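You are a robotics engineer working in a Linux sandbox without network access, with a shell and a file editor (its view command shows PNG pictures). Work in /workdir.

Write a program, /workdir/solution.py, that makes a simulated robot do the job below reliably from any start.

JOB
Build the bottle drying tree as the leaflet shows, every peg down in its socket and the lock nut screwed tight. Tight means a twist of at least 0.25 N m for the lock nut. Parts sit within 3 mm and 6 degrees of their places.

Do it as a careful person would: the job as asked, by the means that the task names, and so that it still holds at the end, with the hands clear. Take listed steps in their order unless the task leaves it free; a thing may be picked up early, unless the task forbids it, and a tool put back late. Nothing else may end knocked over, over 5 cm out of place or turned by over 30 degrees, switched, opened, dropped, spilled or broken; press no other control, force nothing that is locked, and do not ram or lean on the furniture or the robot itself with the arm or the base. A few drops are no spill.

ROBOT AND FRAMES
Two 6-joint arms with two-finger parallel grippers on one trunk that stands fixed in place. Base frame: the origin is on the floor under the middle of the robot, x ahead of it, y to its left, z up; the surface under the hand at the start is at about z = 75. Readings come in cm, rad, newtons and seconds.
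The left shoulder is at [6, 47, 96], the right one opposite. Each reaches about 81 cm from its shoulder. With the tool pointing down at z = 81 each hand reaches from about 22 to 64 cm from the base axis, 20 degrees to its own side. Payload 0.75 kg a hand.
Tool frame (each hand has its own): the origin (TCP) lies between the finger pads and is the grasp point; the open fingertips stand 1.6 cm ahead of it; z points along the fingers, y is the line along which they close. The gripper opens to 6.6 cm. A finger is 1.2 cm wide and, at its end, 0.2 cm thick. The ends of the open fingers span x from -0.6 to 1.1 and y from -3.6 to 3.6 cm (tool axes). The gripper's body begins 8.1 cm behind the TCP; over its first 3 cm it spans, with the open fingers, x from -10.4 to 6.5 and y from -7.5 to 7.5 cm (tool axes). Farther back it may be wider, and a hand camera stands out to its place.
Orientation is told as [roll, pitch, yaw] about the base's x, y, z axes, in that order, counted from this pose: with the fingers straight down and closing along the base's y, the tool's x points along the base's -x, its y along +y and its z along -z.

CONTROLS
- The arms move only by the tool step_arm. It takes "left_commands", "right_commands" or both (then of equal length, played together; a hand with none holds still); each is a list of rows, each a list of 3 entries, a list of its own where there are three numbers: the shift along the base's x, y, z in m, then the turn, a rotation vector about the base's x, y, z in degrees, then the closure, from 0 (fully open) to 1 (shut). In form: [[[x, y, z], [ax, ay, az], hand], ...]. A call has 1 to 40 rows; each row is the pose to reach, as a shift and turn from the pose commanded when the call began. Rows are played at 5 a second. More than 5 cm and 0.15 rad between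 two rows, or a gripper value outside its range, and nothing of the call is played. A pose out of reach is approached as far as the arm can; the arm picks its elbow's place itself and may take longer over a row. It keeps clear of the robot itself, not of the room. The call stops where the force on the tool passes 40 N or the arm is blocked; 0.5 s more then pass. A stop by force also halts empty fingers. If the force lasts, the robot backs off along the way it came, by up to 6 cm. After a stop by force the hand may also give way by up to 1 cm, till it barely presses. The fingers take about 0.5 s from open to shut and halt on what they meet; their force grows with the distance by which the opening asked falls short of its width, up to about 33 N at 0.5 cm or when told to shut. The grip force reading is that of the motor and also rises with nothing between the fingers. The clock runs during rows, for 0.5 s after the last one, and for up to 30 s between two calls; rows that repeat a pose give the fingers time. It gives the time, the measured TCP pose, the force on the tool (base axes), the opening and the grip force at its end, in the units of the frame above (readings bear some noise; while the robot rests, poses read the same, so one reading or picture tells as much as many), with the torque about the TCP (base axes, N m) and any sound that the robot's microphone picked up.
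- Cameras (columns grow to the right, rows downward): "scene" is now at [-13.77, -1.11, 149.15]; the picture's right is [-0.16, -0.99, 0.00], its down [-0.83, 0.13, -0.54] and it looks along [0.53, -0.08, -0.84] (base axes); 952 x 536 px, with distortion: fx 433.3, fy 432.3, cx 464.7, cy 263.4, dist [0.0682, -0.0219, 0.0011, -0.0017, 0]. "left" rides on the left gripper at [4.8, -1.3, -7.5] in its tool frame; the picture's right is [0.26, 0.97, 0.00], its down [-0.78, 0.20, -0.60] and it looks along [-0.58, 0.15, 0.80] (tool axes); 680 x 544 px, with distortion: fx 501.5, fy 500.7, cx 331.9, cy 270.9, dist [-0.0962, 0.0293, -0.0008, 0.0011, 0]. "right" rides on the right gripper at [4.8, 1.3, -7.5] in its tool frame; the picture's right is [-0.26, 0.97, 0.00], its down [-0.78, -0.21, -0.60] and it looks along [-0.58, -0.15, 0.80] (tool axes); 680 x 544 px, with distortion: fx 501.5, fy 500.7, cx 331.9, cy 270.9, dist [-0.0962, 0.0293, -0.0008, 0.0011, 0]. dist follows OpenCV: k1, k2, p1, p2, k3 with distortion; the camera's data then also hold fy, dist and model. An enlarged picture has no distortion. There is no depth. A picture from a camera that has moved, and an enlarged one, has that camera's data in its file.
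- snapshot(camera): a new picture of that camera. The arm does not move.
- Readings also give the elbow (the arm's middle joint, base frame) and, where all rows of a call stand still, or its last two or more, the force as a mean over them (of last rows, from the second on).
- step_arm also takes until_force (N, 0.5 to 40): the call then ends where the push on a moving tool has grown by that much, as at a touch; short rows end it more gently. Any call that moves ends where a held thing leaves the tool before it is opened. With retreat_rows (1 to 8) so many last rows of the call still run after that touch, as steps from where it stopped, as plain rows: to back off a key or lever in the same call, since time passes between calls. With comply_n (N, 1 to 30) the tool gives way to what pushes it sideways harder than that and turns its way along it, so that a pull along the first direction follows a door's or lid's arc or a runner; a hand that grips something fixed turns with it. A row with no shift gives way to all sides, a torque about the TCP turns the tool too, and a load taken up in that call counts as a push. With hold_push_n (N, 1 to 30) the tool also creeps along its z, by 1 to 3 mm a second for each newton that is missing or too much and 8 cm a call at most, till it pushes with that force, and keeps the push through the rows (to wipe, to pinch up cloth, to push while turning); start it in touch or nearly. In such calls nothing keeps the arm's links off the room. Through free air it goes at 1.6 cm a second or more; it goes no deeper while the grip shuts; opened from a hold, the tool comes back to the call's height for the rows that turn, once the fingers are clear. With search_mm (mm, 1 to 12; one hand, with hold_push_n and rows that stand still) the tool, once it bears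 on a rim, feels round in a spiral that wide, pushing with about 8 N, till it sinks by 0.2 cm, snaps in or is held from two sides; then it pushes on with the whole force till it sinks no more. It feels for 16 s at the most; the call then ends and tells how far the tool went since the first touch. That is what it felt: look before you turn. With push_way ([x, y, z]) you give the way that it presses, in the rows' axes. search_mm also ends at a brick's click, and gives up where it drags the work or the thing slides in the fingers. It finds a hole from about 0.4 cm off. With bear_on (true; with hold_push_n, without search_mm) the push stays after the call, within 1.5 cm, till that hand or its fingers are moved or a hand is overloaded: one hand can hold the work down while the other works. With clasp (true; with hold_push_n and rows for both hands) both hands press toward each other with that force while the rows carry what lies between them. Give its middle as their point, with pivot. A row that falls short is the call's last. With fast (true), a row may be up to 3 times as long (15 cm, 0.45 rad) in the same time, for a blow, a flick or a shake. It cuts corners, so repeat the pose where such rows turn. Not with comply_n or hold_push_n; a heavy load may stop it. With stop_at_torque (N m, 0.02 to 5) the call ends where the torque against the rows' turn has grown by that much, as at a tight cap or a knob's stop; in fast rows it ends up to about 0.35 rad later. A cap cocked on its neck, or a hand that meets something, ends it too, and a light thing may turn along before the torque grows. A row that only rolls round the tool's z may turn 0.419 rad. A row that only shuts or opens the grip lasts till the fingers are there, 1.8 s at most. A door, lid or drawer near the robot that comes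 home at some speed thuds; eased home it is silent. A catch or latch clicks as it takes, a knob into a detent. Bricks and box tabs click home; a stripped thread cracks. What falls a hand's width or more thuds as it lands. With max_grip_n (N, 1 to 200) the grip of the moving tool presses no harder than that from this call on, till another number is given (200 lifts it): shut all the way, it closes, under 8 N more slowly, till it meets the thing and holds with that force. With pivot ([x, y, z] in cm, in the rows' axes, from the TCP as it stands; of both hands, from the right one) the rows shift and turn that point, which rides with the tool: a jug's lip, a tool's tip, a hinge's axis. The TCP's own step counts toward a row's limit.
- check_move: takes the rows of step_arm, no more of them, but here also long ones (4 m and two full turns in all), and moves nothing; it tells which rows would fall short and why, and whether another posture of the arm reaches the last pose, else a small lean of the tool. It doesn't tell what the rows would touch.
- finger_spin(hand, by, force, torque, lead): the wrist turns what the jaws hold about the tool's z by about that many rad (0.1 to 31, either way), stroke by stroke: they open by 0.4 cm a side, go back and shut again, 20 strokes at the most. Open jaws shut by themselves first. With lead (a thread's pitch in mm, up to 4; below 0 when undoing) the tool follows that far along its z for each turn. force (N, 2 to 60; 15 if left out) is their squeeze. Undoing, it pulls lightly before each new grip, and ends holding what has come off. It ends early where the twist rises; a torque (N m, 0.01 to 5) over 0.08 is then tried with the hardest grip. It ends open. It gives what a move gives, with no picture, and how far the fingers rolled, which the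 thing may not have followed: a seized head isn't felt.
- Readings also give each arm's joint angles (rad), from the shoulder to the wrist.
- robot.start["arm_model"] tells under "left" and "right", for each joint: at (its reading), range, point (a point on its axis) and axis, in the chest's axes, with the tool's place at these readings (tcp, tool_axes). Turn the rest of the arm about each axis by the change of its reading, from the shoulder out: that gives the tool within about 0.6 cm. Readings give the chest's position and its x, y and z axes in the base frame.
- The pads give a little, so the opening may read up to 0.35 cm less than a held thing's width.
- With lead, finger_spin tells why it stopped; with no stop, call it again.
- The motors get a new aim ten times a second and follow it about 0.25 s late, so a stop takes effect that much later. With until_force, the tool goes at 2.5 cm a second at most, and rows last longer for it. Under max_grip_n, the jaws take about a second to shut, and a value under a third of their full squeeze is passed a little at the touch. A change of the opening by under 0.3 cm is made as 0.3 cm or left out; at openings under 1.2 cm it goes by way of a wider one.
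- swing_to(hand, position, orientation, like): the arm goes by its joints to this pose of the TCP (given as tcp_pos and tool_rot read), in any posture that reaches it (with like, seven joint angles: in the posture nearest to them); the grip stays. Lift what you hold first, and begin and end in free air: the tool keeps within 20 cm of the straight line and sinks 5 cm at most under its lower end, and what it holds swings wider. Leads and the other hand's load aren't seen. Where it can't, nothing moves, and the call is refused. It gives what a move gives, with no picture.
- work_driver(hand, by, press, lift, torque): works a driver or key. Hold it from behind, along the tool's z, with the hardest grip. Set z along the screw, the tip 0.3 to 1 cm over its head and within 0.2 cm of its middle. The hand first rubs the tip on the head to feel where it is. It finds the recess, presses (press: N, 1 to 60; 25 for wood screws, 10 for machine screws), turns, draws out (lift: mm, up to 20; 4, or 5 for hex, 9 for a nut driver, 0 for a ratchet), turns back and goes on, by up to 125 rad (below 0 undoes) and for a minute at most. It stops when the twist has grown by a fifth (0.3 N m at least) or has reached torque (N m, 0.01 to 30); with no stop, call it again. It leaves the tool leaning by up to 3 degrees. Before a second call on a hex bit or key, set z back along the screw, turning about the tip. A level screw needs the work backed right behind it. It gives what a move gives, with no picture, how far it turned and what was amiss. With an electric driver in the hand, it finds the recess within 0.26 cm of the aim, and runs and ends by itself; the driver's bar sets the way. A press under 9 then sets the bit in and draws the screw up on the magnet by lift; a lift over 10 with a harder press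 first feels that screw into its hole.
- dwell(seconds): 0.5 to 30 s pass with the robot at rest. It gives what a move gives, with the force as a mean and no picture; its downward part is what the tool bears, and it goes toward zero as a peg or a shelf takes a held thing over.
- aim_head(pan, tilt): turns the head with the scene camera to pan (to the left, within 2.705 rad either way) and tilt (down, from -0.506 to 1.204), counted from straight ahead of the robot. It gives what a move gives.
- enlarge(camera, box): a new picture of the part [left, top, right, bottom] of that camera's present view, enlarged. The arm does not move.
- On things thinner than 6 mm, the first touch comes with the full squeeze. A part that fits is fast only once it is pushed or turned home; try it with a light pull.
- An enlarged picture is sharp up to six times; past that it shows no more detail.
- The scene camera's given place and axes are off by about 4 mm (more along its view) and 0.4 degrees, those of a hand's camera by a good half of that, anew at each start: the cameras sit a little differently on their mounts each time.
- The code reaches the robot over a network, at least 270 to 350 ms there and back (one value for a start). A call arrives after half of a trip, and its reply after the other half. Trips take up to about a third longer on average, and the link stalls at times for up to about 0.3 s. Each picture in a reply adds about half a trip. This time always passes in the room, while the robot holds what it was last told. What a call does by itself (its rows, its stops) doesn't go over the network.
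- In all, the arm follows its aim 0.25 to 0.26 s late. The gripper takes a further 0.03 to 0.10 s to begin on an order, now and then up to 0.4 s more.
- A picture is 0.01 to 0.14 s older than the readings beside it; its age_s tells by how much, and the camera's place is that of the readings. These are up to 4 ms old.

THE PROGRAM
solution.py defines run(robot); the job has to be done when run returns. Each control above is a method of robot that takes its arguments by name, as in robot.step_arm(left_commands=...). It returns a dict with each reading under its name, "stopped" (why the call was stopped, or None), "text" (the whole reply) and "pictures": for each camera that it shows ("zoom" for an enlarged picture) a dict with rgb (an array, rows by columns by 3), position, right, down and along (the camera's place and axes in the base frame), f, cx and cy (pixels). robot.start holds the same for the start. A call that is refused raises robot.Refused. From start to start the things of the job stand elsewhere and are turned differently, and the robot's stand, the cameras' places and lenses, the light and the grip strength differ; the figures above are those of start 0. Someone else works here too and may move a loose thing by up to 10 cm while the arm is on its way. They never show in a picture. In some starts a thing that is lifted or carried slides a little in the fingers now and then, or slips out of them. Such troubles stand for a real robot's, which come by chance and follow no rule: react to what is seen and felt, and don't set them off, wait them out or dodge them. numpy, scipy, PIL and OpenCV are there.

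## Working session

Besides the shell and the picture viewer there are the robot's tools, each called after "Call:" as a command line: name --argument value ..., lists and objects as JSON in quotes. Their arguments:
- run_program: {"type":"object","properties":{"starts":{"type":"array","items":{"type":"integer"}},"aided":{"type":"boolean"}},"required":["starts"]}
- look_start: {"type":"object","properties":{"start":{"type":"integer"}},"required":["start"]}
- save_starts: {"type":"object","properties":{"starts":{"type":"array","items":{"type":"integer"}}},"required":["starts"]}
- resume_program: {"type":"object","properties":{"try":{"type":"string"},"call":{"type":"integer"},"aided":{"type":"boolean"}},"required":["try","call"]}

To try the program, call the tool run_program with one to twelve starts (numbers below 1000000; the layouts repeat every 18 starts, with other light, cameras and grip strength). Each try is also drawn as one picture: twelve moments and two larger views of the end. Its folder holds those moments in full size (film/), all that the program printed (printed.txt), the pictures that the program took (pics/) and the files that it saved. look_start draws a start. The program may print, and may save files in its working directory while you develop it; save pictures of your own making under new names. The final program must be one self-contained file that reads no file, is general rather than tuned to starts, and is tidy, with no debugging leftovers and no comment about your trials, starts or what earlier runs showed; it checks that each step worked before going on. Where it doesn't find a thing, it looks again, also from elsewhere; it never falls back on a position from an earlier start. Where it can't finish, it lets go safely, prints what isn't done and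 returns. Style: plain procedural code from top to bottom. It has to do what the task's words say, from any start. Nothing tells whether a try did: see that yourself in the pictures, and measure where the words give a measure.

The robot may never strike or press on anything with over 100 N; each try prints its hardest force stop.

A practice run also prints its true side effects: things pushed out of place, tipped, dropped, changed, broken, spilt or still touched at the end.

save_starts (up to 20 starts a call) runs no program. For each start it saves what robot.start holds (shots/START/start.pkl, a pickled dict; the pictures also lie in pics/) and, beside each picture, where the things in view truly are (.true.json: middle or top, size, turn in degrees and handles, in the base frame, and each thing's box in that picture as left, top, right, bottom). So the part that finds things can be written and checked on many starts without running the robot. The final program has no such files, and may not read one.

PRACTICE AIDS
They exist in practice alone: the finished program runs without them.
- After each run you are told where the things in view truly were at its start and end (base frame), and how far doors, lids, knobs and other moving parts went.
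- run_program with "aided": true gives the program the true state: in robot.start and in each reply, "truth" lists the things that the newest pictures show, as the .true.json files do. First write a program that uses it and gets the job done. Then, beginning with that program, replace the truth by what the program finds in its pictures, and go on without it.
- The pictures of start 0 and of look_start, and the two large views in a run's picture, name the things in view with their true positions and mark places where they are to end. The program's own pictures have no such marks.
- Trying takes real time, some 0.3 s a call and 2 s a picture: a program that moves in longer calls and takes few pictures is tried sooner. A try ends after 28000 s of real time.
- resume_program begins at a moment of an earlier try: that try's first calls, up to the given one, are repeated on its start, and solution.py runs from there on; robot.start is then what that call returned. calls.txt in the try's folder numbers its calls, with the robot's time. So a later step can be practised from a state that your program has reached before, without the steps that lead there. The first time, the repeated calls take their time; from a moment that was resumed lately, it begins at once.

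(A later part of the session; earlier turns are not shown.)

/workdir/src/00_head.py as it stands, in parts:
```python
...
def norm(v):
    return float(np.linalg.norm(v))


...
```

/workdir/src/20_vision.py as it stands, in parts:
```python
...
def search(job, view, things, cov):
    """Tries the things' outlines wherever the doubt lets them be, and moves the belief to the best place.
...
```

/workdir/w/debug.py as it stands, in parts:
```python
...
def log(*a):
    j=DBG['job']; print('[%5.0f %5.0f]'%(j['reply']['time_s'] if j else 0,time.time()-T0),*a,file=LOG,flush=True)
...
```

View /workdir/w/a.png

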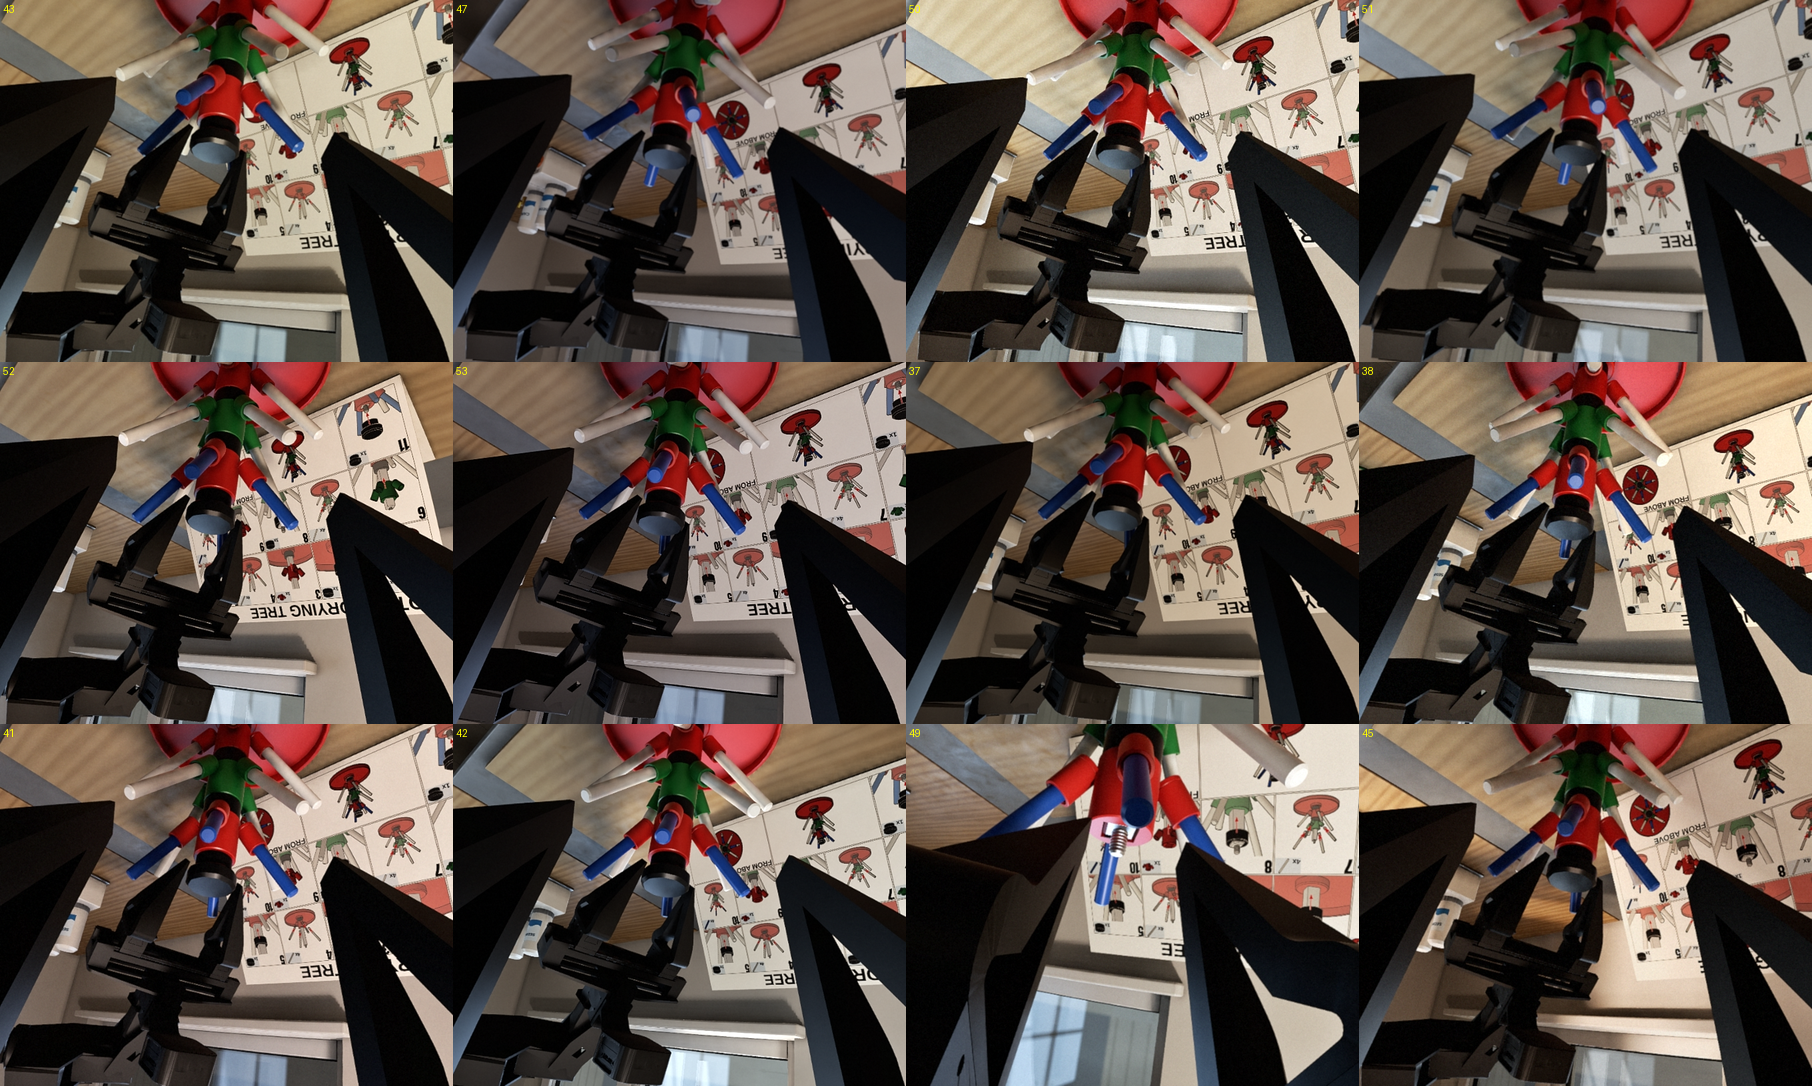

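```bash
cd /workdir && python - <<'E'
from PIL import Image
M=Image.new('RGB',(1500,750))
for k,s in enumerate((38,52)):
    im=Image.open(f'runs/028_start{s}/film.png').convert('RGB')
    M.paste(im.crop((200,690,450,940)).resize((750,750),Image.LANCZOS),(750*k,0))
M.save('w/a.png')
E
```

```text
(no output)
```

View /workdir/w/a.png

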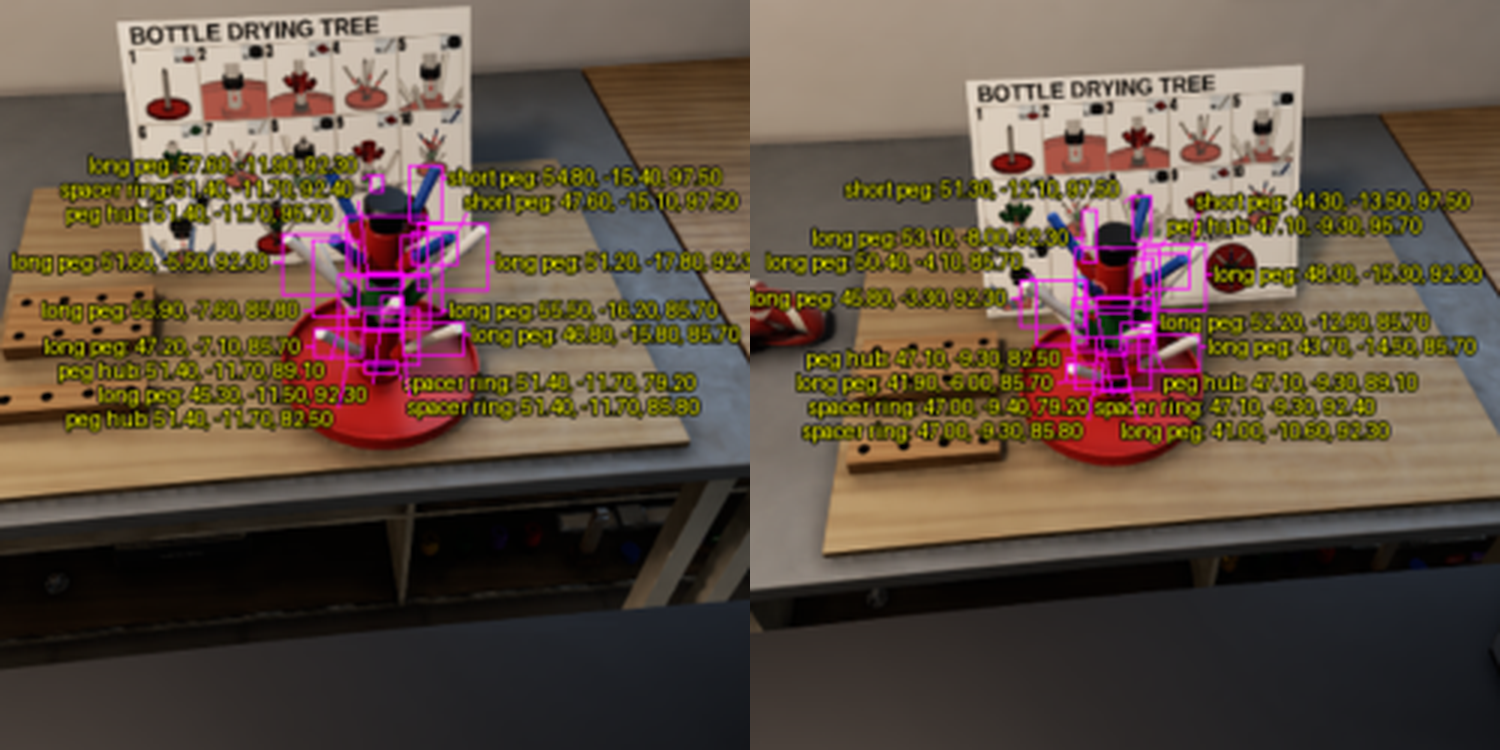

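```bash
cd /workdir && grep -h LOOK_AT_HELD runs/028_start43/log.txt | head -8 | cut -c1-200; python - <<'E'
import re,glob,numpy as np
for f in sorted(glob.glob('runs/028_start*/log.txt')):
    out=[]
    for l in open(f):
        m=re.match(r'\[ *(\d+).*LOOK_AT_HELD (\w+) ([\d.]+) pads \[([^\]]*)\]',l)
        if m:
            v=np.array(m[4].split(),float); k=m[2]
            h={'ring':1.4,'red':3.7,'green':3.7,'long':None,'short':None,'nut':2.35}[k]
            out.append((int(m[1]),k,float(m[3]),v))
    L={k:np.median([o[3][2] for o in out if o[1]==k]) for k in set(o[1] for o in out)}
    bad=[(o[0],o[1],o[2],np.round(o[3],2).tolist()) for o in out if np.hypot(*o[3][:2])>0.4 or abs(o[3][2]-L[o[1]])>0.35 or o[2]<0.62]
    print(f[14:16],len(out),'min match %.2f'%min(o[2] for o in out),bad[:5])
E
```

```text
[   99   150] LOOK_AT_HELD ring 0.83 pads [ -0.01   0.01   1.34 -68.95  53.49] rel [-17.93 -12.42  19.01 -21.63  10.07 -43.71] cpu 0.5
[  113   172] LOOK_AT_HELD ring 0.71 pads [ -0.03   0.05   1.39 -69.48  54.46] rel [ 0.14 -0.03 23.99  1.03  1.09 -0.01] cpu 0.5
[  169   272] LOOK_AT_HELD red 0.79 pads [  0.02   0.02   3.72 -44.54  40.2 ] rel [-0.33  0.23 24.08  0.47 -0.42 -0.27] cpu 0.5
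[  271   466] LOOK_AT_HELD long 0.79 pads [  0.01  -0.01  10.52 157.56   0.3 ] rel [ -5.15  -0.3    8.58 -33.03   0.23  35.48] cpu 0.9
[  278   483] LOOK_AT_HELD long 0.82 pads [  0.    -0.01  10.53 157.56   0.26] rel [ -4.47  -0.06   7.89 -33.21   0.1   35.29] cpu 0.8
[  283   498] LOOK_AT_HELD long 0.86 pads [ -0.01  -0.    10.51 157.54   0.11] rel [ -3.38  -0.03   5.84 -32.97  -0.22  35.66] cpu 0.7
[  379   722] LOOK_AT_HELD long 0.81 pads [ -0.02   0.01  10.37 152.94   0.37] rel [ -0.28  -5.04   8.03  -0.33 -32.99  35.62] cpu 0.7
[  386   739] LOOK_AT_HELD long 0.84 pads [ -0.02   0.01  10.38 152.93   0.28] rel [  0.03  -4.43   7.75  -0.21 -33.15  35.04] cpu 0.7
37 51 min match 0.62 [(165, 'red', 0.75, [0.06, -0.05, 4.79, -41.4, 32.69]), (1227, 'red', 0.77, [-0.04, 0.04, 3.72, -45.34, 35.02])]
38 48 min match 0.62 []
41 48 min match 0.62 []
42 57 min match 0.58 [(1614, 'short', 0.58, [-0.11, 0.05, 6.85, 156.85, 11.19])]
43 54 min match 0.70 []
45 51 min match 0.60 [(1480, 'short', 0.6, [-0.03, -0.0, 6.69, 152.45, 5.31])]
47 54 min match 0.67 []
49 48 min match 0.66 [(1073, 'long', 0.82, [-0.03, 0.01, 10.93, 151.48, 0.28]), (1080, 'long', 0.82, [-0.03, 0.0, 10.9, 151.47, 0.26]), (1086, 'long', 0.77, [-0.04, 0.0, 10.93, 151.5, 0.39])]
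50 54 min match 0.68 [(1057, 'long', 0.83, [-0.21, 0.1, 10.73, 150.12, 0.44]), (1066, 'long', 0.84, [-0.21, 0.1, 10.72, 150.13, 0.96])]
51 48 min match 0.69 []
52 48 min match 0.56 [(1941, 'nut', 0.56, [0.11, 0.02, 2.34, -0.0, 39.6])]
53 51 min match 0.63 [(278, 'long', 0.87, [-0.47, 0.21, 10.72, 160.19, 1.36]), (283, 'long', 0.87, [-0.5, 0.21, 10.72, 159.93, 1.2]), (292, 'long', 0.86, [-0.49, 0.19, 10.71, 160.98, 6.89]), (296, 'long', 0.9, [-0.51, 0.18, 10.66, 161.13, 7.45]), (303, 'long', 0.9, [-0.5, 0.18, 10.67, 161.12, 7.46])]
```

```bash
cd /workdir && cat src/25_finding.py
```

```text
# ---------------------------------------------------------------- finding the things

BOARD_TOP = 76.2
SHAPES = {"base": base_shape(), "ring": ring_shape(), "red": hub_shape("red"), "green": hub_shape("green"),
          "nut": nut_shape(), "long": peg_shape(PEG_LENGTH["long"]), "short": peg_shape(PEG_LENGTH["short"]),
          "long rack": rack_shape("long"), "short rack": rack_shape("short"), "leaflet": leaflet_shape(),
          "board": slab(SIZE["board_x"], SIZE["board_y"], -SIZE["board_h"], 0, 1.5)}
COLOUR = {"base": "red", "ring": "black", "red": "red", "green": "green", "nut": "black", "long": "white", "short": "blue"}
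NAME = {"base": "base", "ring": "spacer ring", "red": "red hub", "green": "green hub", "nut": "lock nut",
        "long": "long peg", "short": "short peg"}
RADIUS = {"base": 9.0, "ring": 1.9, "red": 3.2, "green": 3.2, "nut": 2.3, "long": 6.0, "short": 4.0}
MIDDLE = {"base": 1.0, "ring": 1.0, "red": 2.3, "green": 2.3, "nut": 1.8, "long": 6.5, "short": 5.0}


def is_part(thing):
    return thing["kind"] in COLOUR


def rides_on(item, other):
    return item is not None and (item is other or rides_on(item.get("parent"), other))


def group_of(job, thing):
    """The thing and all that rides on it."""
    return [other for other in job["all"] if rides_on(other, thing) and not other["lost"]]


def set_lost(job, thing, lost):
    """Keeps the list of the things whose places are known."""
    thing["lost"] = lost
    missing = [other for other in job["all"] if other["lost"]]
    job["things"] = [other for other in job["all"] if not any(rides_on(other, gone) for gone in missing)]


def new_thing(job, kind, parent=None, anchor=np.eye(4), cov=doubt(1, 1), lost=True):
    thing = new_item(job, parent, anchor, cov, kind=kind, shape=SHAPES[kind], placed=False, lost=lost, haunts=[])
    job["all"].append(thing)
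    return thing


def new_things(job):
    job["board"] = new_thing(job, "board", None, frame(BOARD_TOP * Z), doubt([0.01, 0.01, 0.3], 0.05))
    for kind in ("base", "leaflet", "nut"):
        job[kind] = new_thing(job, kind)
    for kind in ("ring", "ring", "ring", "red", "red", "green"):
        new_thing(job, kind)
    for kind in PEG_LENGTH:
        rack = new_thing(job, kind + " rack")
        for hole in rack_holes(kind):
            new_thing(job, kind, rack, frame(hole), doubt(0.03, [0.4, 0.4, 0.01]), False)


def scale_of(view):
    """The pixels to a cm on the board, in the middle of the view."""
    middle = at_height(view, np.array(view["rgb"].shape[1::-1]) / 2, BOARD_TOP)
    return view["focal"][0] / np.clip(project(view, middle)[1][0], 10, 150)


def colour_mask(view, colour):
    if colour not in view:
        red, green, blue = np.moveaxis(view["soft"] + 6, 2, 0)
        small = cv2.medianBlur(cv2.resize(view["rgb"], None, fx=0.125, fy=0.125, interpolation=cv2.INTER_AREA), 21)
        around = cv2.resize(small, red.shape[::-1]).astype(np.float32) + 6
        wide = np.ones((int(2.2 * scale_of(view)) | 1,) * 2)
        view[colour] = np.float32({
            "red": red - green - 2 * np.abs(green - blue) > 0.25 * red,
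            "green": green > 1.2 * np.maximum(red, blue),
            "blue": blue > 1.25 * np.maximum(red, green),
            "white": (blue > 1.2 * cv2.morphologyEx(blue, cv2.MORPH_OPEN, wide)) & (blue > 0.5 * red) & (blue < 1.3 * red),
            "black": (red < 0.55 * around[..., 0]) & (red < 1.6 * blue) & (np.maximum(green, blue) < 1.6 * red)}[colour])
    return view[colour]


def colour_share(job, view, thing):
    """The share of the thing's body that has its colour in the view."""
    points = place(pose_of(job, thing), thing["shape"]["balls"][:, :3])
    pixels = project(view, points)[0]
    others = [moved(other["shape"], pose_of(job, other))["solids"] for other in job["things"] if other is not thing]
    seen = inside(view, pixels) & ~hidden(points, view["pose"][:3, 3], np.concatenate([view["screens"], *others]))
    return float(sample(colour_mask(view, COLOUR[thing["kind"]]), pixels[seen, None]).mean()) if seen.any() else 0.0


def blobs(view, kind, least):
    """Where on the board there is a patch of about the kind's colour and size, and how clear it is."""
    height, reach = BOARD_TOP + MIDDLE[kind], RADIUS[kind] * scale_of(view)
    mask = cv2.resize(colour_mask(view, COLOUR[kind]), None, fx=0.25, fy=0.25, interpolation=cv2.INTER_AREA)
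    level = cv2.GaussianBlur(mask, (0, 0), reach / 7) - 0.8 * cv2.GaussianBlur(mask, (0, 0), reach / 2.5)
    tops = (level == cv2.dilate(level, np.ones((5, 5)))) & (level > least)
    found = []
    for v, u in np.argwhere(tops):
        pixel = np.array([u, v]) * 4 + 1.5
        point = at_height(view, pixel, height)
        if inside(view, pixel, reach / 2) and sight_line(view, pixel)[2] < 0 and 18 < point[0] < 85 and abs(point[1]) < 70:
            found.append((level[v, u], point * [1, 1, 0] + BOARD_TOP * Z))
    return found


def board_margin(job, points):
    """How far points lie within the board's outline."""
    local = np.abs(place(inv(pose_of(job, job["board"])), points))
    return np.minimum(SIZE["board_x"] - local[..., 0], SIZE["board_y"] - local[..., 1])


def rests(job, thing, point):
    """The ways in which a thing may stand about a point: poses with their doubts."""
    board, kind, riders = pose_of(job, job["board"]), thing["kind"], [one for one in job["all"] if one["parent"] is thing]
    local = place(inv(board), point) * [1, 1, 0]
    if kind == "base":
        yaws = np.arange(0, 360 if riders else 90, 15) * DEG
        return [(board @ frame(local, rot(Z * yaw)), doubt([1.5, 1.5, 0.02], [0.1, 0.1, 6])) for yaw in yaws]
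    if "rack" in kind:
        middle = frame(-np.mean([peg["anchor"][:3, 3] for peg in riders], axis=0))
        return [(board @ frame(local, rot(Z * yaw * DEG)) @ middle, doubt([2.5, 3, 0.02], [0.1, 0.1, 3])) for yaw in range(0, 360, 10)]
    yaws = [0.0] if kind == "nut" else np.arange(0, 90, 15) * DEG
    turn, margin = (0.5, 0.5, 1 if kind == "nut" else 6), board_margin(job, point)
    ways = [(frame(local, rot(Z * yaw)), doubt([0.7, 0.7, 0.03], turn)) for yaw in yaws if margin > -1.5]
    if margin < 2:
        out = np.sign(local) * (X if SIZE["board_x"] - abs(local[0]) < SIZE["board_y"] - abs(local[1]) else Y)
        ways += [(frame(local - sink * Z, rot(np.cross(Z, out) * tilt * DEG) @ rot(Z * yaw)), doubt([0.8, 0.8, 0.4], 6))
                 for sink, tilt in ((1.2, 0), (0.8, 13), (0.5, 25)) for yaw in yaws]
    return [(board @ pose, cov) for pose, cov in ways]


def judge(job, view, group):
    """How well the edges and colours of a fitted group agree with the view, less for a part in the board or afloat."""
    parts = [thing for thing in group if is_part(thing) and thing["seen"] > 0]
    if not parts:
        return agreement(group) * (not any(map(is_part, group)))
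    seen = [part["seen"] for part in parts]
    colour = np.average([colour_share(job, view, part) for part in parts], weights=seen)
    pose, top = pose_of(job, group[0]), pose_of(job, job["board"])[2, 3]
    balls = moved(group[0]["shape"], pose)["balls"]
    sunk = np.max(np.minimum(top - balls[:, 2], board_margin(job, balls[:, :3])) + balls[:, 3])
    afloat = min(-board_margin(job, pose[:3, 3]), np.min(balls[:, 2] - balls[:, 3]) - top + SIZE["board_h"])
    misfit = 0 if job["board"]["lost"] else max(0, sunk - 0.3, afloat - 0.3)
    return agreement(parts) * min(1, 0.3 + colour) * (sum(seen) > 100) - 0.4 * misfit


def best_of(job, view, thing, parent, ways, tries=3):
    """The best of some poses for a lost thing, fitted to the view: its score, the pose to begin from and its doubt."""
    attach(job, thing, parent, *ways[0])
    set_lost(job, thing, False)
    group, tried, fitted = group_of(job, thing), [], []
    for pose, cov in ways:
        attach(job, thing, parent, pose, cov)
        mean = job["mean"].copy()
        follow(job, [view])
        tried.append((search(job, view, group, job["cov"])[0], len(tried), pose_of(job, thing), cov))
        job["mean"] = mean
    for _, _, pose, cov in sorted(tried, reverse=True)[:tries]:
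        attach(job, thing, parent, pose, cov)
        result, mean = fit(job, [view], [group]), job["mean"]
        job["mean"] = result["mean"]
        fitted.append((judge(job, view, group) - 0.003 * result["surprise"], len(fitted), pose_of(job, thing), cov))
        job["mean"] = mean
    set_lost(job, thing, True)
    score, _, pose, cov = max(fitted)
    return score, pose, cov


def fix(job, views, thing, parent, pose, cov):
    attach(job, thing, parent, pose, cov)
    set_lost(job, thing, False)
    adopt(job, fit(job, views, [group_of(job, thing)]))


def view_of(views, point):
    """The view that has the point farthest within its borders."""
    def room(view):
        pixel = project(view, point)[0][0]
        return min(*pixel, *(np.array(view["rgb"].shape[1::-1]) - pixel))
    return max(views, key=room)


def spots(views, kind):
    """The patches of all views, the clearest first."""
    points, least = [], {"base": 0.3, "long": 0.04, "short": 0.04}.get(kind, 0.2)
    for _, point in sorted((blob for view in views for blob in blobs(view, kind, least)), key=lambda blob: -blob[0]):
        if all(norm(point - other) > 1.5 for other in points):
            points.append(point)
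    return points


def taken(job, point, room):
    """Whether a point of the board lies under a known part, or behind the leaflet."""
    leaflet = moved(SHAPES["leaflet"], pose_of(job, job["leaflet"]))["solids"]
    if not job["leaflet"]["lost"] and hidden((point + 2 * Z)[None], job["overview"]["pose"][:3, 3], leaflet)[0]:
        return True
    return any(norm(point[:2] - pose_of(job, thing)[:2, 3]) < room + {"base": 10, "red": 2.5, "green": 2.5}.get(thing["kind"], 1)
               for thing in job["things"] if is_part(thing))


def haunt(job, parent, pose, placed=False):
    """A place at which to look for a thing if it gets lost."""
    return parent, inv(pose_of(job, parent)) @ pose, placed


def mislay(job, thing):
    thing["haunts"] = [haunt(job, thing["parent"], pose_of(job, thing))]
    set_lost(job, thing, True)


def find_at_haunts(job, views, thing):
    """Looks for a lost thing where it was last, and for one that slipped, where it came from or was going."""
    for parent, local, placed in thing["haunts"]:
        if any(parent is other for other in job["things"]):
            pose, cov = pose_of(job, parent) @ local, doubt([0.3, 0.3, 0.02], [0.2, 0.2, 3])
            score, pose, cov = best_of(job, view_of(views, pose[:3, 3]), thing, parent, [(pose, cov)])
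            if score > 0.6:
                fix(job, views, thing, parent, pose, cov)
                thing["placed"] = placed
                return


def find_at_patches(job, views, things, enough):
    """Looks for lost things among the patches of their colours."""
    finds = []
    for kind, thing in {thing["kind"]: thing for thing in things}.items():
        wanted = sum(other["kind"] == kind for other in things)
        for point in spots(views, kind.split()[0]):
            on_table = job["board"]["lost"] or max(board_margin(job, point + side * Y) for side in (-10, 0, 10)) > -2.5
            if on_table and not taken(job, point, 1) and sum(find[0] > 0.75 and find[3] == kind for find in finds) < wanted:
                finds.append((*best_of(job, view_of(views, point), thing, job["board"], rests(job, thing, point)), kind))
    for score, pose, cov, kind in sorted(finds, key=lambda find: -find[0]):
        thing = next((thing for thing in things if thing["lost"] and thing["kind"] == kind), None)
        if thing is not None and score > enough and not taken(job, pose[:3, 3], 1.5):
            fix(job, views, thing, job["board"], pose, cov)


def is_needed(job, thing):
    return is_part(thing) or "rack" in thing["kind"] and any(peg["parent"] is thing for peg in job["all"])


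def missing(job):
    return [thing for thing in job["all"] if thing["lost"] and is_needed(job, thing)]


def find_lost(job, views, enough):
    for kinds in (["base"], ["long rack"], ["short rack"], COLOUR):
        for thing in missing(job):
            if thing["kind"] in kinds:
                find_at_haunts(job, views, thing)
        find_at_patches(job, views, [thing for thing in missing(job) if thing["kind"] in kinds], enough)


def find_board(job):
    """Finds the board under the base, and the leaflet behind it."""
    view, base, board, stand = job["overview"], job["base"], job["board"], pose_of(job, job["base"])
    set_lost(job, base, True)
    ways = [(frame([*stand[:2, 3], BOARD_TOP], rot(Z * yaw * DEG)) @ frame([ahead, 0, 0]), doubt([0.8, 1.5, 0.3], [0.05, 0.05, 2]))
            for yaw in (-8, -4, 0, 4, 8) for ahead in range(1, 14, 2)]
    fix(job, [view], board, None, *best_of(job, view, board, None, ways, 10)[1:])
    ways = [(pose_of(job, board) @ frame([6.5, 0, 0], rot(Z * yaw * DEG)), doubt([2, 3, 0.1], [0.1, 2, 3])) for yaw in (-8, 0, 8)]
    fix(job, [view], job["leaflet"], board, *best_of(job, view, job["leaflet"], board, ways)[1:])
```

```bash
cd /workdir && python - <<'E'
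import re,glob,numpy as np
H={'ring':1.4,'red':3.7,'green':3.7,'long':10.4,'short':6.8,'nut':2.35}
for f in sorted(glob.glob('runs/02[68]_start*/log.txt')):
    out=[];last=None
    for l in open(f):
        if 'STEP' in l: last=None
        m=re.match(r'\[ *(\d+).*LOOK_AT_HELD (\w+) ([\d.]+) pads \[([^\]]*)\]',l)
        if m:
            v=np.array(m[4].split(),float); k=m[2]
            ref=np.array([0,0,H[k]]) if last is None else last
            d=v[:3]-ref
            if np.linalg.norm(d)>0.3: out.append('%s@%s %s'%(k,m[1],np.round(d,1).tolist()))
            last=v[:3]
    print(f[5:16],out)
E
grep -n "PEG_LENGTH *=" src/*.py; sed -n 1,167p src/10_shapes.py
```

```text
026_start0/ ['long@273 [0.1, -0.1, -0.4]', 'long@659 [-0.2, 0.2, 0.0]', 'long@1287 [0.1, -0.1, -0.9]']
026_start1/ []
026_start10 ['long@1060 [-0.1, -0.0, 0.3]', 'long@1234 [-0.3, 0.1, 0.4]', 'short@2358 [-0.1, 0.2, 0.4]']
026_start12 ['ring@114 [-0.0, -0.0, 0.3]', 'ring@749 [0.0, 0.1, 0.5]', 'long@1332 [0.1, -0.0, -0.3]']
026_start13 []
026_start2/ []
026_start3/ ['long@1232 [0.1, -0.0, -0.3]', 'long@1421 [0.0, -0.0, -0.5]']
026_start4/ []
026_start5/ ['red@1786 [0.1, 0.0, 0.4]']
026_start6/ ['long@1496 [0.2, -0.1, 0.2]', 'ring@2134 [0.2, 0.1, 0.7]']
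026_start8/ ['ring@225 [-0.1, 0.4, 0.1]', 'long@540 [-0.2, 0.0, -0.3]', 'long@1405 [-0.0, -0.0, -0.3]', 'long@1598 [0.3, -0.2, 0.4]']
026_start9/ []
028_start37 ['red@165 [0.1, -0.0, 1.1]', 'long@1112 [-0.1, 0.0, -0.3]']
028_start38 []
028_start41 []
028_start42 []
028_start43 ['green@738 [-0.0, 0.0, 1.1]', 'short@1548 [-0.3, 0.2, 0.2]']
028_start45 ['long@927 [-0.1, 0.0, -0.3]']
028_start47 ['long@316 [0.0, -0.0, -0.3]', 'long@536 [-0.1, 0.0, -0.4]', 'long@1241 [-0.3, 0.2, -0.3]', 'red@1376 [-0.2, -0.2, -0.2]']
028_start49 ['long@1073 [-0.0, 0.0, 0.5]', 'short@1559 [-0.1, 0.1, 0.3]']
028_start50 ['long@1049 [-0.2, 0.1, 0.3]']
028_start51 ['long@278 [0.0, 0.0, -0.3]']
028_start52 ['ring@99 [0.3, 0.1, 0.2]', 'long@903 [-0.1, 0.1, -0.3]']
028_start53 ['long@278 [-0.5, 0.2, 0.3]', 'long@517 [-0.0, 0.0, -0.3]', 'long@630 [0.1, -0.0, -0.7]', 'long@971 [0.1, -0.0, -0.3]']
src/10_shapes.py:12:PEG_LENGTH = {"long": 11.5, "short": 8.0}

# ---------------------------------------------------------------- the parts' shapes
# A shape holds edge samples (point, tangent and, on a tube's outline, its signed radius),
# convex solids (as planes) that hide what lies behind them, and balls to keep the hands off.

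SIZE = dict(hub_r=2.0, hub_h=4.6, ring_r=1.85, ring_h=2.0, hole=1.03,
            lean=35 * DEG, mouth_out=4.0, mouth_up=2.91, socket_len=2.7, socket_r=0.95, bore_r=0.76,
            peg_r=0.6, tray_r=11.17, rim=0.4, rim_h=2.0, floor_h=0.55, collar_r=2.6, collar_h=2.0,
            post=1.0, post_h=21.4, bevel=0.25, stud_r=0.47, stud_h=23.1,
            nut_r=2.25, nut_h=2.97, neck_r=1.67, neck_h=1.67, nut_bevel=0.3,
            rack_h=1.9, board_x=26.0, board_y=38.0, board_h=1.2)
PEG_LENGTH = {"long": 11.5, "short": 8.0}
FACES = 14


def circle(centre, axis, radius, count):
    turn = np.arange(count) * 2 * np.pi / count
    flat = np.c_[np.cos(turn), np.sin(turn), np.zeros(count)]
    return centre + radius * flat @ turn_onto(Z, axis).T


def hull(points):
    """The planes of the points' convex hull, padded to a common count."""
    planes = np.unique(ConvexHull(points).equations.round(5), axis=0)
    return planes[np.minimum(np.arange(FACES + 2), len(planes) - 1)]


def line_edges(a, b, step, radius=0.0):
    count = max(2, round(norm(np.subtract(b, a)) / step))
    share = (np.arange(count)[:, None] + 0.5) / count
    return np.c_[a + share * np.subtract(b, a), np.tile([*unit(np.subtract(b, a)), radius, step], (count, 1))]


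def loop_edges(corners, step):
    return np.vstack([line_edges(a, b, step) for a, b in zip(corners, np.roll(corners, 1, 0))])


def circle_edges(centre, axis, radius, step):
    points = circle(centre, axis, radius, round(2 * np.pi * radius / step))
    return np.c_[points, unit(np.cross(axis, points - centre)), np.tile([0, step], (len(points), 1))]


def make_shape(edges=(), solids=(), balls=()):
    return {"edges": np.vstack([np.zeros((0, 8)), *edges]),
            "solids": np.reshape(solids, (-1, FACES + 2, 4)),
            "balls": np.vstack([np.zeros((0, 4)), *balls])}


def join(*shapes):
    return {key: np.concatenate([shape[key] for shape in shapes]) for key in shapes[0]}


def moved(shape, pose):
    edges, solids, balls = (shape[key].copy() for key in ("edges", "solids", "balls"))
    edges[:, :3], edges[:, 3:6] = place(pose, edges[:, :3]), edges[:, 3:6] @ pose[:3, :3].T
    solids[..., :3] = solids[..., :3] @ pose[:3, :3].T
    solids[..., 3] -= solids[..., :3] @ pose[:3, 3]
    balls[:, :3] = place(pose, balls[:, :3])
    return {"edges": edges, "solids": solids, "balls": balls}


def tube(low, high, radius, step=0.25, ends=(True, True)):
    """An upright cylinder between two heights."""
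    edges = [line_edges(low * Z, high * Z, step, side * radius) for side in (-1, 1)]
    edges += [circle_edges(z * Z, Z, radius, step) for z, shown in zip((low, high), ends) if shown]
    solid = hull(np.vstack([circle(z * Z, Z, radius, FACES) for z in (low, high)]))
    ball = min(radius, 0.6, (high - low) / 2)
    heights = np.linspace(low + ball, high - ball, max(2, round((high - low) / 0.7)))
    rings = [circle(z * Z, Z, radius - ball, max(1, round(8 * (radius - ball)))) for z in heights]
    return make_shape(edges, [solid], [np.c_[ring, np.full(len(ring), ball)] for ring in rings])


def square(half, z):
    return np.array([[half, half, z], [-half, half, z], [-half, -half, z], [half, -half, z]])


def sleeve(radius, height):
    """A spacer ring or a hub's body; the origin is in the middle of its underside."""
    holes = [loop_edges(square(SIZE["hole"], z), 0.15) for z in (0.05, height - 0.03)]
    bow = np.linspace(-1, 1, 6) * np.arccos(SIZE["hole"] / radius)
    wall = np.array([[radius * np.cos(turn), radius * np.sin(turn), z] for turn in bow for z in (0.08, height - 0.03)])
    walls = [hull(place(spin(Z * turn * DEG), wall)) for turn in (0, 90, 180, 270)]
    return join(dict(tube(0.08, height - 0.03, radius), solids=np.array(walls)), make_shape(holes))


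def socket_pose(colour, index):
    """A socket's mouth on its hub, with z pointing out of it."""
    turn = spin(Z * (index * 90 + (45 if colour == "green" else 0)) * DEG)
    return turn @ frame([SIZE["mouth_out"], 0, SIZE["mouth_up"]], rot(Y * SIZE["lean"]))


def hub_shape(colour):
    socket = join(tube(-SIZE["socket_len"], 0, SIZE["socket_r"], 0.2),
                  make_shape([circle_edges(0 * Z, Z, SIZE["bore_r"], 0.15)]))
    return join(sleeve(SIZE["hub_r"], SIZE["hub_h"]), *[moved(socket, socket_pose(colour, i)) for i in range(4)])


def ring_shape():
    return sleeve(SIZE["ring_r"], SIZE["ring_h"])


def peg_shape(length):
    """A peg; the origin is in the middle of its lower end."""
    return tube(0.1, length - 0.1, SIZE["peg_r"], 0.25)


def nut_shape():
    top, neck, radius, bevel = (SIZE[key] for key in ("nut_h", "neck_h", "nut_r", "nut_bevel"))
    return join(tube(0, neck, SIZE["neck_r"], ends=(True, False)), tube(neck, top - bevel, radius),
                make_shape([circle_edges(top * Z, Z, radius - bevel, 0.25)]))


def base_shape():
    """The tray with its square post; the origin is in the middle of its underside."""
    radius, rim, half, top, bevel = (SIZE[key] for key in ("tray_r", "rim_h", "post", "post_h", "bevel"))
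    foot, shoulder, crown = square(half, SIZE["collar_h"]), square(half, top), square(half - bevel, top + bevel)
    edges = [circle_edges(z * Z, Z, r, 0.7) for z, r in ((0.13, radius), (rim, radius), (rim, radius - SIZE["rim"]))]
    edges += [line_edges(a, b, 0.35) for a, b in zip(foot, shoulder)]
    edges += [loop_edges(foot, 0.25), loop_edges(shoulder, 0.15)]
    wall = np.c_[circle((rim - 0.4) * Z, Z, radius - 0.3, 90), np.full(90, 0.4)]
    post = np.c_[np.linspace(SIZE["collar_h"] * Z, (top - 1) * Z, 24), np.full(24, 1.4 * half)]
    floor = hull(np.vstack([circle(z * Z, Z, radius, FACES) for z in (0, SIZE["floor_h"])]))
    return join(make_shape(edges, [floor, hull(np.vstack([foot, shoulder, crown]))], [wall, post]),
                tube(SIZE["floor_h"], SIZE["collar_h"] - 0.28, SIZE["collar_r"], 0.3),
                tube(top + bevel, SIZE["stud_h"], SIZE["stud_r"], 0.2, (False, True)))


def box_corners(xs, ys, zs):
    return np.array([[x, y, z] for x in xs for y in ys for z in zs], float)


def slab(half_x, half_y, low, high, step):
    """A box about the z axis, with balls along its upper edges."""
    loops = [square(1.0, z) * [half_x, half_y, 1] for z in (low, high)]
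    ball = min((high - low) / 2, 0.6)
    rim = loop_edges(square(1.0, high - ball) * [half_x - ball, half_y - ball, 1], 1.2)[:, :3]
    return make_shape([loop_edges(loop, step) for loop in loops], [hull(np.vstack(loops))], [np.c_[rim, np.full(len(rim), ball)]])


def rack_holes(kind):
    return [np.array([x, y, 0]) for x in ((-2.75, 2.75) if kind == "long" else (0,)) for y in (-6.6, -2.2, 2.2, 6.6)]


def rack_shape(kind):
    return slab(4.35 if kind == "long" else 1.55, 8.5, 0, SIZE["rack_h"], 0.5)


def leaflet_shape():
    """The sheet, leaning back; the origin is in the middle of its foot."""
    grid = np.array([[x, y, -0.8, 0.8] for x in np.linspace(-14.5, 14.5, 15) for y in np.linspace(-20.5, 20.5, 21)])
    sheet = join(slab(14.85, 21, -0.3, 0, 1.2), make_shape(balls=[grid]))
    return moved(sheet, spin(-Y * 61 * DEG) @ frame([14.85, 0, 0]))


def gripper_blocks(hand, width):
    """The corners of the gripper's convex blocks in its tool frame; the fingers come first."""
    blocks = []
    for side in (-1, 1):
        tip = box_corners((-0.6, 0.6), side * (width / 2 + np.array([0, 0.2])), [1.6])
        heel = box_corners((-3.0, 2.7), side * (width / 2 + np.array([0.5, 2.6])), [-4.9, -7.5])
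        blocks.append(np.vstack([tip, heel]))
    lens = 1.3 * SIDE[hand]
    return blocks + [box_corners((-3.0, 2.7), (-7.5, 7.5), (-7.4, -10.5)),
                     box_corners((-4.3, 1.8), (-2.5, 2.5), (-8.1, -22)),
                     box_corners((-11.8, -4), (-2.2, 2.2), (-9, -13.8)),
                     box_corners((2.7, 5.9), (lens - 1, lens + 1), (-6.7, -8.9))]
```

```bash
cd /workdir && python - <<'E'
import re,glob,numpy as np,collections
R=collections.defaultdict(list)
for f in sorted(glob.glob('runs/028_start*/log.txt')):
    L=open(f).read().split('\n')
    for i,l in enumerate(L):
        m=re.search(r'PLAN_(SLEEVE|NUT|PEG|TURN)',l)
        if m:
            j=i+1
            while j<len(L) and ' fit ' not in L[j]: j+=1
            while j+1<len(L) and ' fit ' in L[j+1]: j+=1
            if j>=len(L): continue
            e=re.findall(r'(\w+) ([\d.]+)/(\d+)',L[j])
            if not e: continue
            x=e[0] if m[1]=='TURN' else e[-1]
            R[x[0]].append(float(x[1]))
for k,v in R.items(): print(k,len(v),np.sort(v)[:12],np.median(v))
E
cat src/15_arm_model.py src/18_belief.py
```

```text
ring 38 [0.12 0.13 0.15 0.3  0.69 0.71 0.74 0.76 0.76 0.76 0.77 0.78] 0.82
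red 25 [0.05 0.63 0.81 0.82 0.82 0.85 0.85 0.85 0.85 0.86 0.86 0.87] 0.88
base 158 [0.65 0.65 0.65 0.66 0.66 0.67 0.67 0.67 0.68 0.68 0.68 0.69] 0.8
long 96 [0.77 0.8  0.81 0.86 0.87 0.88 0.88 0.88 0.89 0.9  0.91 0.94] 0.98
green 12 [0.81 0.82 0.82 0.84 0.85 0.86 0.86 0.87 0.89 0.89 0.92 0.93] 0.86
short 48 [0.88 0.9  0.91 0.95 0.95 0.96 0.96 0.96 0.96 0.96 0.96 0.96] 0.99
nut 12 [0.01 0.64 0.66 0.66 0.74 0.74 0.74 0.76 0.78 0.78 0.8  0.95] 0.74


# ---------------------------------------------------------------- the arms' model

SIDE = {"left": -1, "right": 1}
UPPER, BEND, FORE, HAND = 30.585, 0.196, 30.0, 19.98
LOWEST = np.array([-2.9, -1.7, 0.48, -2.2, 0.28, -2.95])
HIGHEST = np.array([2.9, 1.17, 2.75, 2.2, 2.1, 2.95])
TOOL_DOWN = np.diag([-1.0, 1.0, -1.0])


def shoulder(hand):
    return np.array([6.0, -47.0 * SIDE[hand], 96.0])


def links(hand, joints):
    """The tool's pose, and each joint's axis and a point on it."""
    swing = rot(Z * SIDE[hand] * joints[0])
    fore = swing @ rot(Y * (joints[1] + joints[2]))
    rolled = fore @ rot(Z * SIDE[hand] * joints[3])
    axes = rolled @ rot(Y * joints[4]) @ rot(Z * SIDE[hand] * joints[5])
    elbow = shoulder(hand) + UPPER * (swing @ rot(Y * (joints[1] + BEND)))[:, 2]
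    wrist = elbow + FORE * fore[:, 2]
    ways = [SIDE[hand] * Z, swing[:, 1], swing[:, 1], SIDE[hand] * fore[:, 2], rolled[:, 1], SIDE[hand] * axes[:, 2]]
    return frame(wrist + HAND * axes[:, 2], axes), np.array(ways), np.array([shoulder(hand)] * 2 + [elbow] + [wrist] * 3)


def forward(hand, joints):
    return links(hand, joints)[0]


def to_wrist(hand, pose):
    return pose[:3, 3] - HAND * pose[:3, 2] - shoulder(hand)


def backward(hand, pose):
    """The joint angles for a tool pose, with the elbow up and the wrist bent forward."""
    wrist = to_wrist(hand, pose)
    bend = np.arccos(np.clip((wrist @ wrist - UPPER ** 2 - FORE ** 2) / (2 * UPPER * FORE), -1, 1))
    lift = np.arctan2(norm(wrist[:2]), wrist[2]) - np.arctan2(FORE * np.sin(bend), UPPER + FORE * np.cos(bend))
    rest = (rot(Z * heading(wrist)) @ rot(Y * (lift + bend))).T @ pose[:3, :3]
    return np.array([SIDE[hand] * heading(wrist), lift - BEND, bend + BEND, SIDE[hand] * heading(rest[:, 2]),
                     np.arccos(np.clip(rest[2, 2], -1, 1)), SIDE[hand] * np.arctan2(rest[2, 1], -rest[2, 0])])


def tool_axes(azimuth, tilt):
    """The fingers point down, lifted by tilt toward the azimuth, and close level; the camera is below."""
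    return rot(Z * azimuth) @ rot(Y * (np.pi - tilt))


def weight_torques(hand, joints):
    """How hard the arm's own weight turns each joint, in N m."""
    tool, ways, points = links(hand, joints)
    masses = np.array([0.8, 0.6, 1.0])
    middles = np.array([(points[1] + points[2]) / 2, (points[2] + points[3]) / 2, points[3] + 9 * tool[:3, 2]])
    return np.array([0.0981 * masses[first:] @ np.cross(middles[first:] - point, -Z) @ way
                     for first, way, point in zip((0, 0, 1, 2, 2, 2), ways, points)])


def give(hand, joints, force, point):
    """How far each joint yields to a force, in N, at a point of the tool."""
    tool, ways, points = links(hand, joints)
    return np.array([6, 3.9, 2, 6, 7, 20]) * (np.cross(ways, place(tool, point) - points) @ force) / 1e5


def friction_lag(hand, joints, ways):
    """How far each joint's aim has to lie from the joint to keep it going this way (+1 or -1)."""
    torques = weight_torques(hand, joints)
    sag = -torques * [0, 3.4, 1.7, 5, 6, 0]
    drag = np.array([2.3, 7.8, 7.8, 1.8, 2.6, 2.0]) + np.abs(torques) * [0, 1.6, 0, 0, 0, 0]
    return (sag + ways * drag) / 1000


# ---------------------------------------------------------------- what is believed
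# One Kalman filter holds the arms' joint errors, the cameras' mounts and the poses of all things.
# An item has six numbers in it: a shift and a turn from its anchor, which rides on its parent.

def doubt(shift, turn, pivot=np.eye(4)):
    """A pose's covariance from its errors along (cm) and about (degrees) the axes of a frame on it."""
    axes = pivot[:3, :3]
    both = np.block([[axes, np.cross(pivot[:3, 3], axes.T).T], [0 * axes, axes]])
    return both @ np.diag(np.r_[np.ones(3) * shift, np.ones(3) * turn * DEG] ** 2) @ both.T


def new_slot(job, cov):
    count = len(job["mean"])
    job["mean"], job["cov"] = np.r_[job["mean"], np.zeros(6)], block_diag(job["cov"], cov)
    return slice(count, count + 6)


def clear_slot(job, slot, cov):
    job["mean"][slot], job["cov"][slot], job["cov"][:, slot] = 0, 0, 0
    job["cov"][slot, slot] = cov


def new_item(job, parent, anchor, cov, **fields):
    return dict(fields, parent=parent, anchor=anchor, slot=new_slot(job, cov))


def attach(job, item, parent, pose, cov):
    """Starts the item anew at this pose, riding on the parent."""
    item.update(parent=parent, anchor=inv(pose_of(job, parent)) @ pose)
    clear_slot(job, item["slot"], cov)


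def loosen(job, item, cov):
    job["cov"][item["slot"], item["slot"]] += cov


def joint_error(job, arm):
    return job["mean"][arm["offset"]] + job["mean"][arm["wobble"]]


def joints_of(job, arm):
    return arm["read"] + joint_error(job, arm)


def pose_of(job, item):
    if item is None:
        return np.eye(4)
    if "hand" in item:
        return forward(item["hand"], joints_of(job, item))
    twist = job["mean"][item["slot"]]
    return pose_of(job, item["parent"]) @ item["anchor"] @ frame(twist[:3], rot(twist[3:]))


def screws(job, item):
    """How the item moves (at the base's origin, and its turn) with each of the filter's numbers."""
    if item is None:
        return np.zeros((6, len(job["mean"])))
    if "hand" in item:
        motion = screws(job, None)
        _, ways, points = links(item["hand"], joints_of(job, item))
        motion[:, item["offset"]] = motion[:, item["wobble"]] = np.c_[np.cross(points, ways), ways].T
        return motion
    motion = screws(job, item["parent"])
    ways = (pose_of(job, item["parent"]) @ item["anchor"])[:3, :3].T
    motion[:, item["slot"]] = np.block([[ways, 0 * ways], [np.cross(pose_of(job, item)[:3, 3], ways), ways]]).T
    return motion


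def scatter(job, item, other, point):
    """The error to expect, along each base axis, between two items at a point."""
    motion = screws(job, item) - screws(job, other)
    motion = motion[:3] + np.cross(motion[3:].T, point).T
    return np.sqrt(np.diag(motion @ job["cov"] @ motion.T))
```

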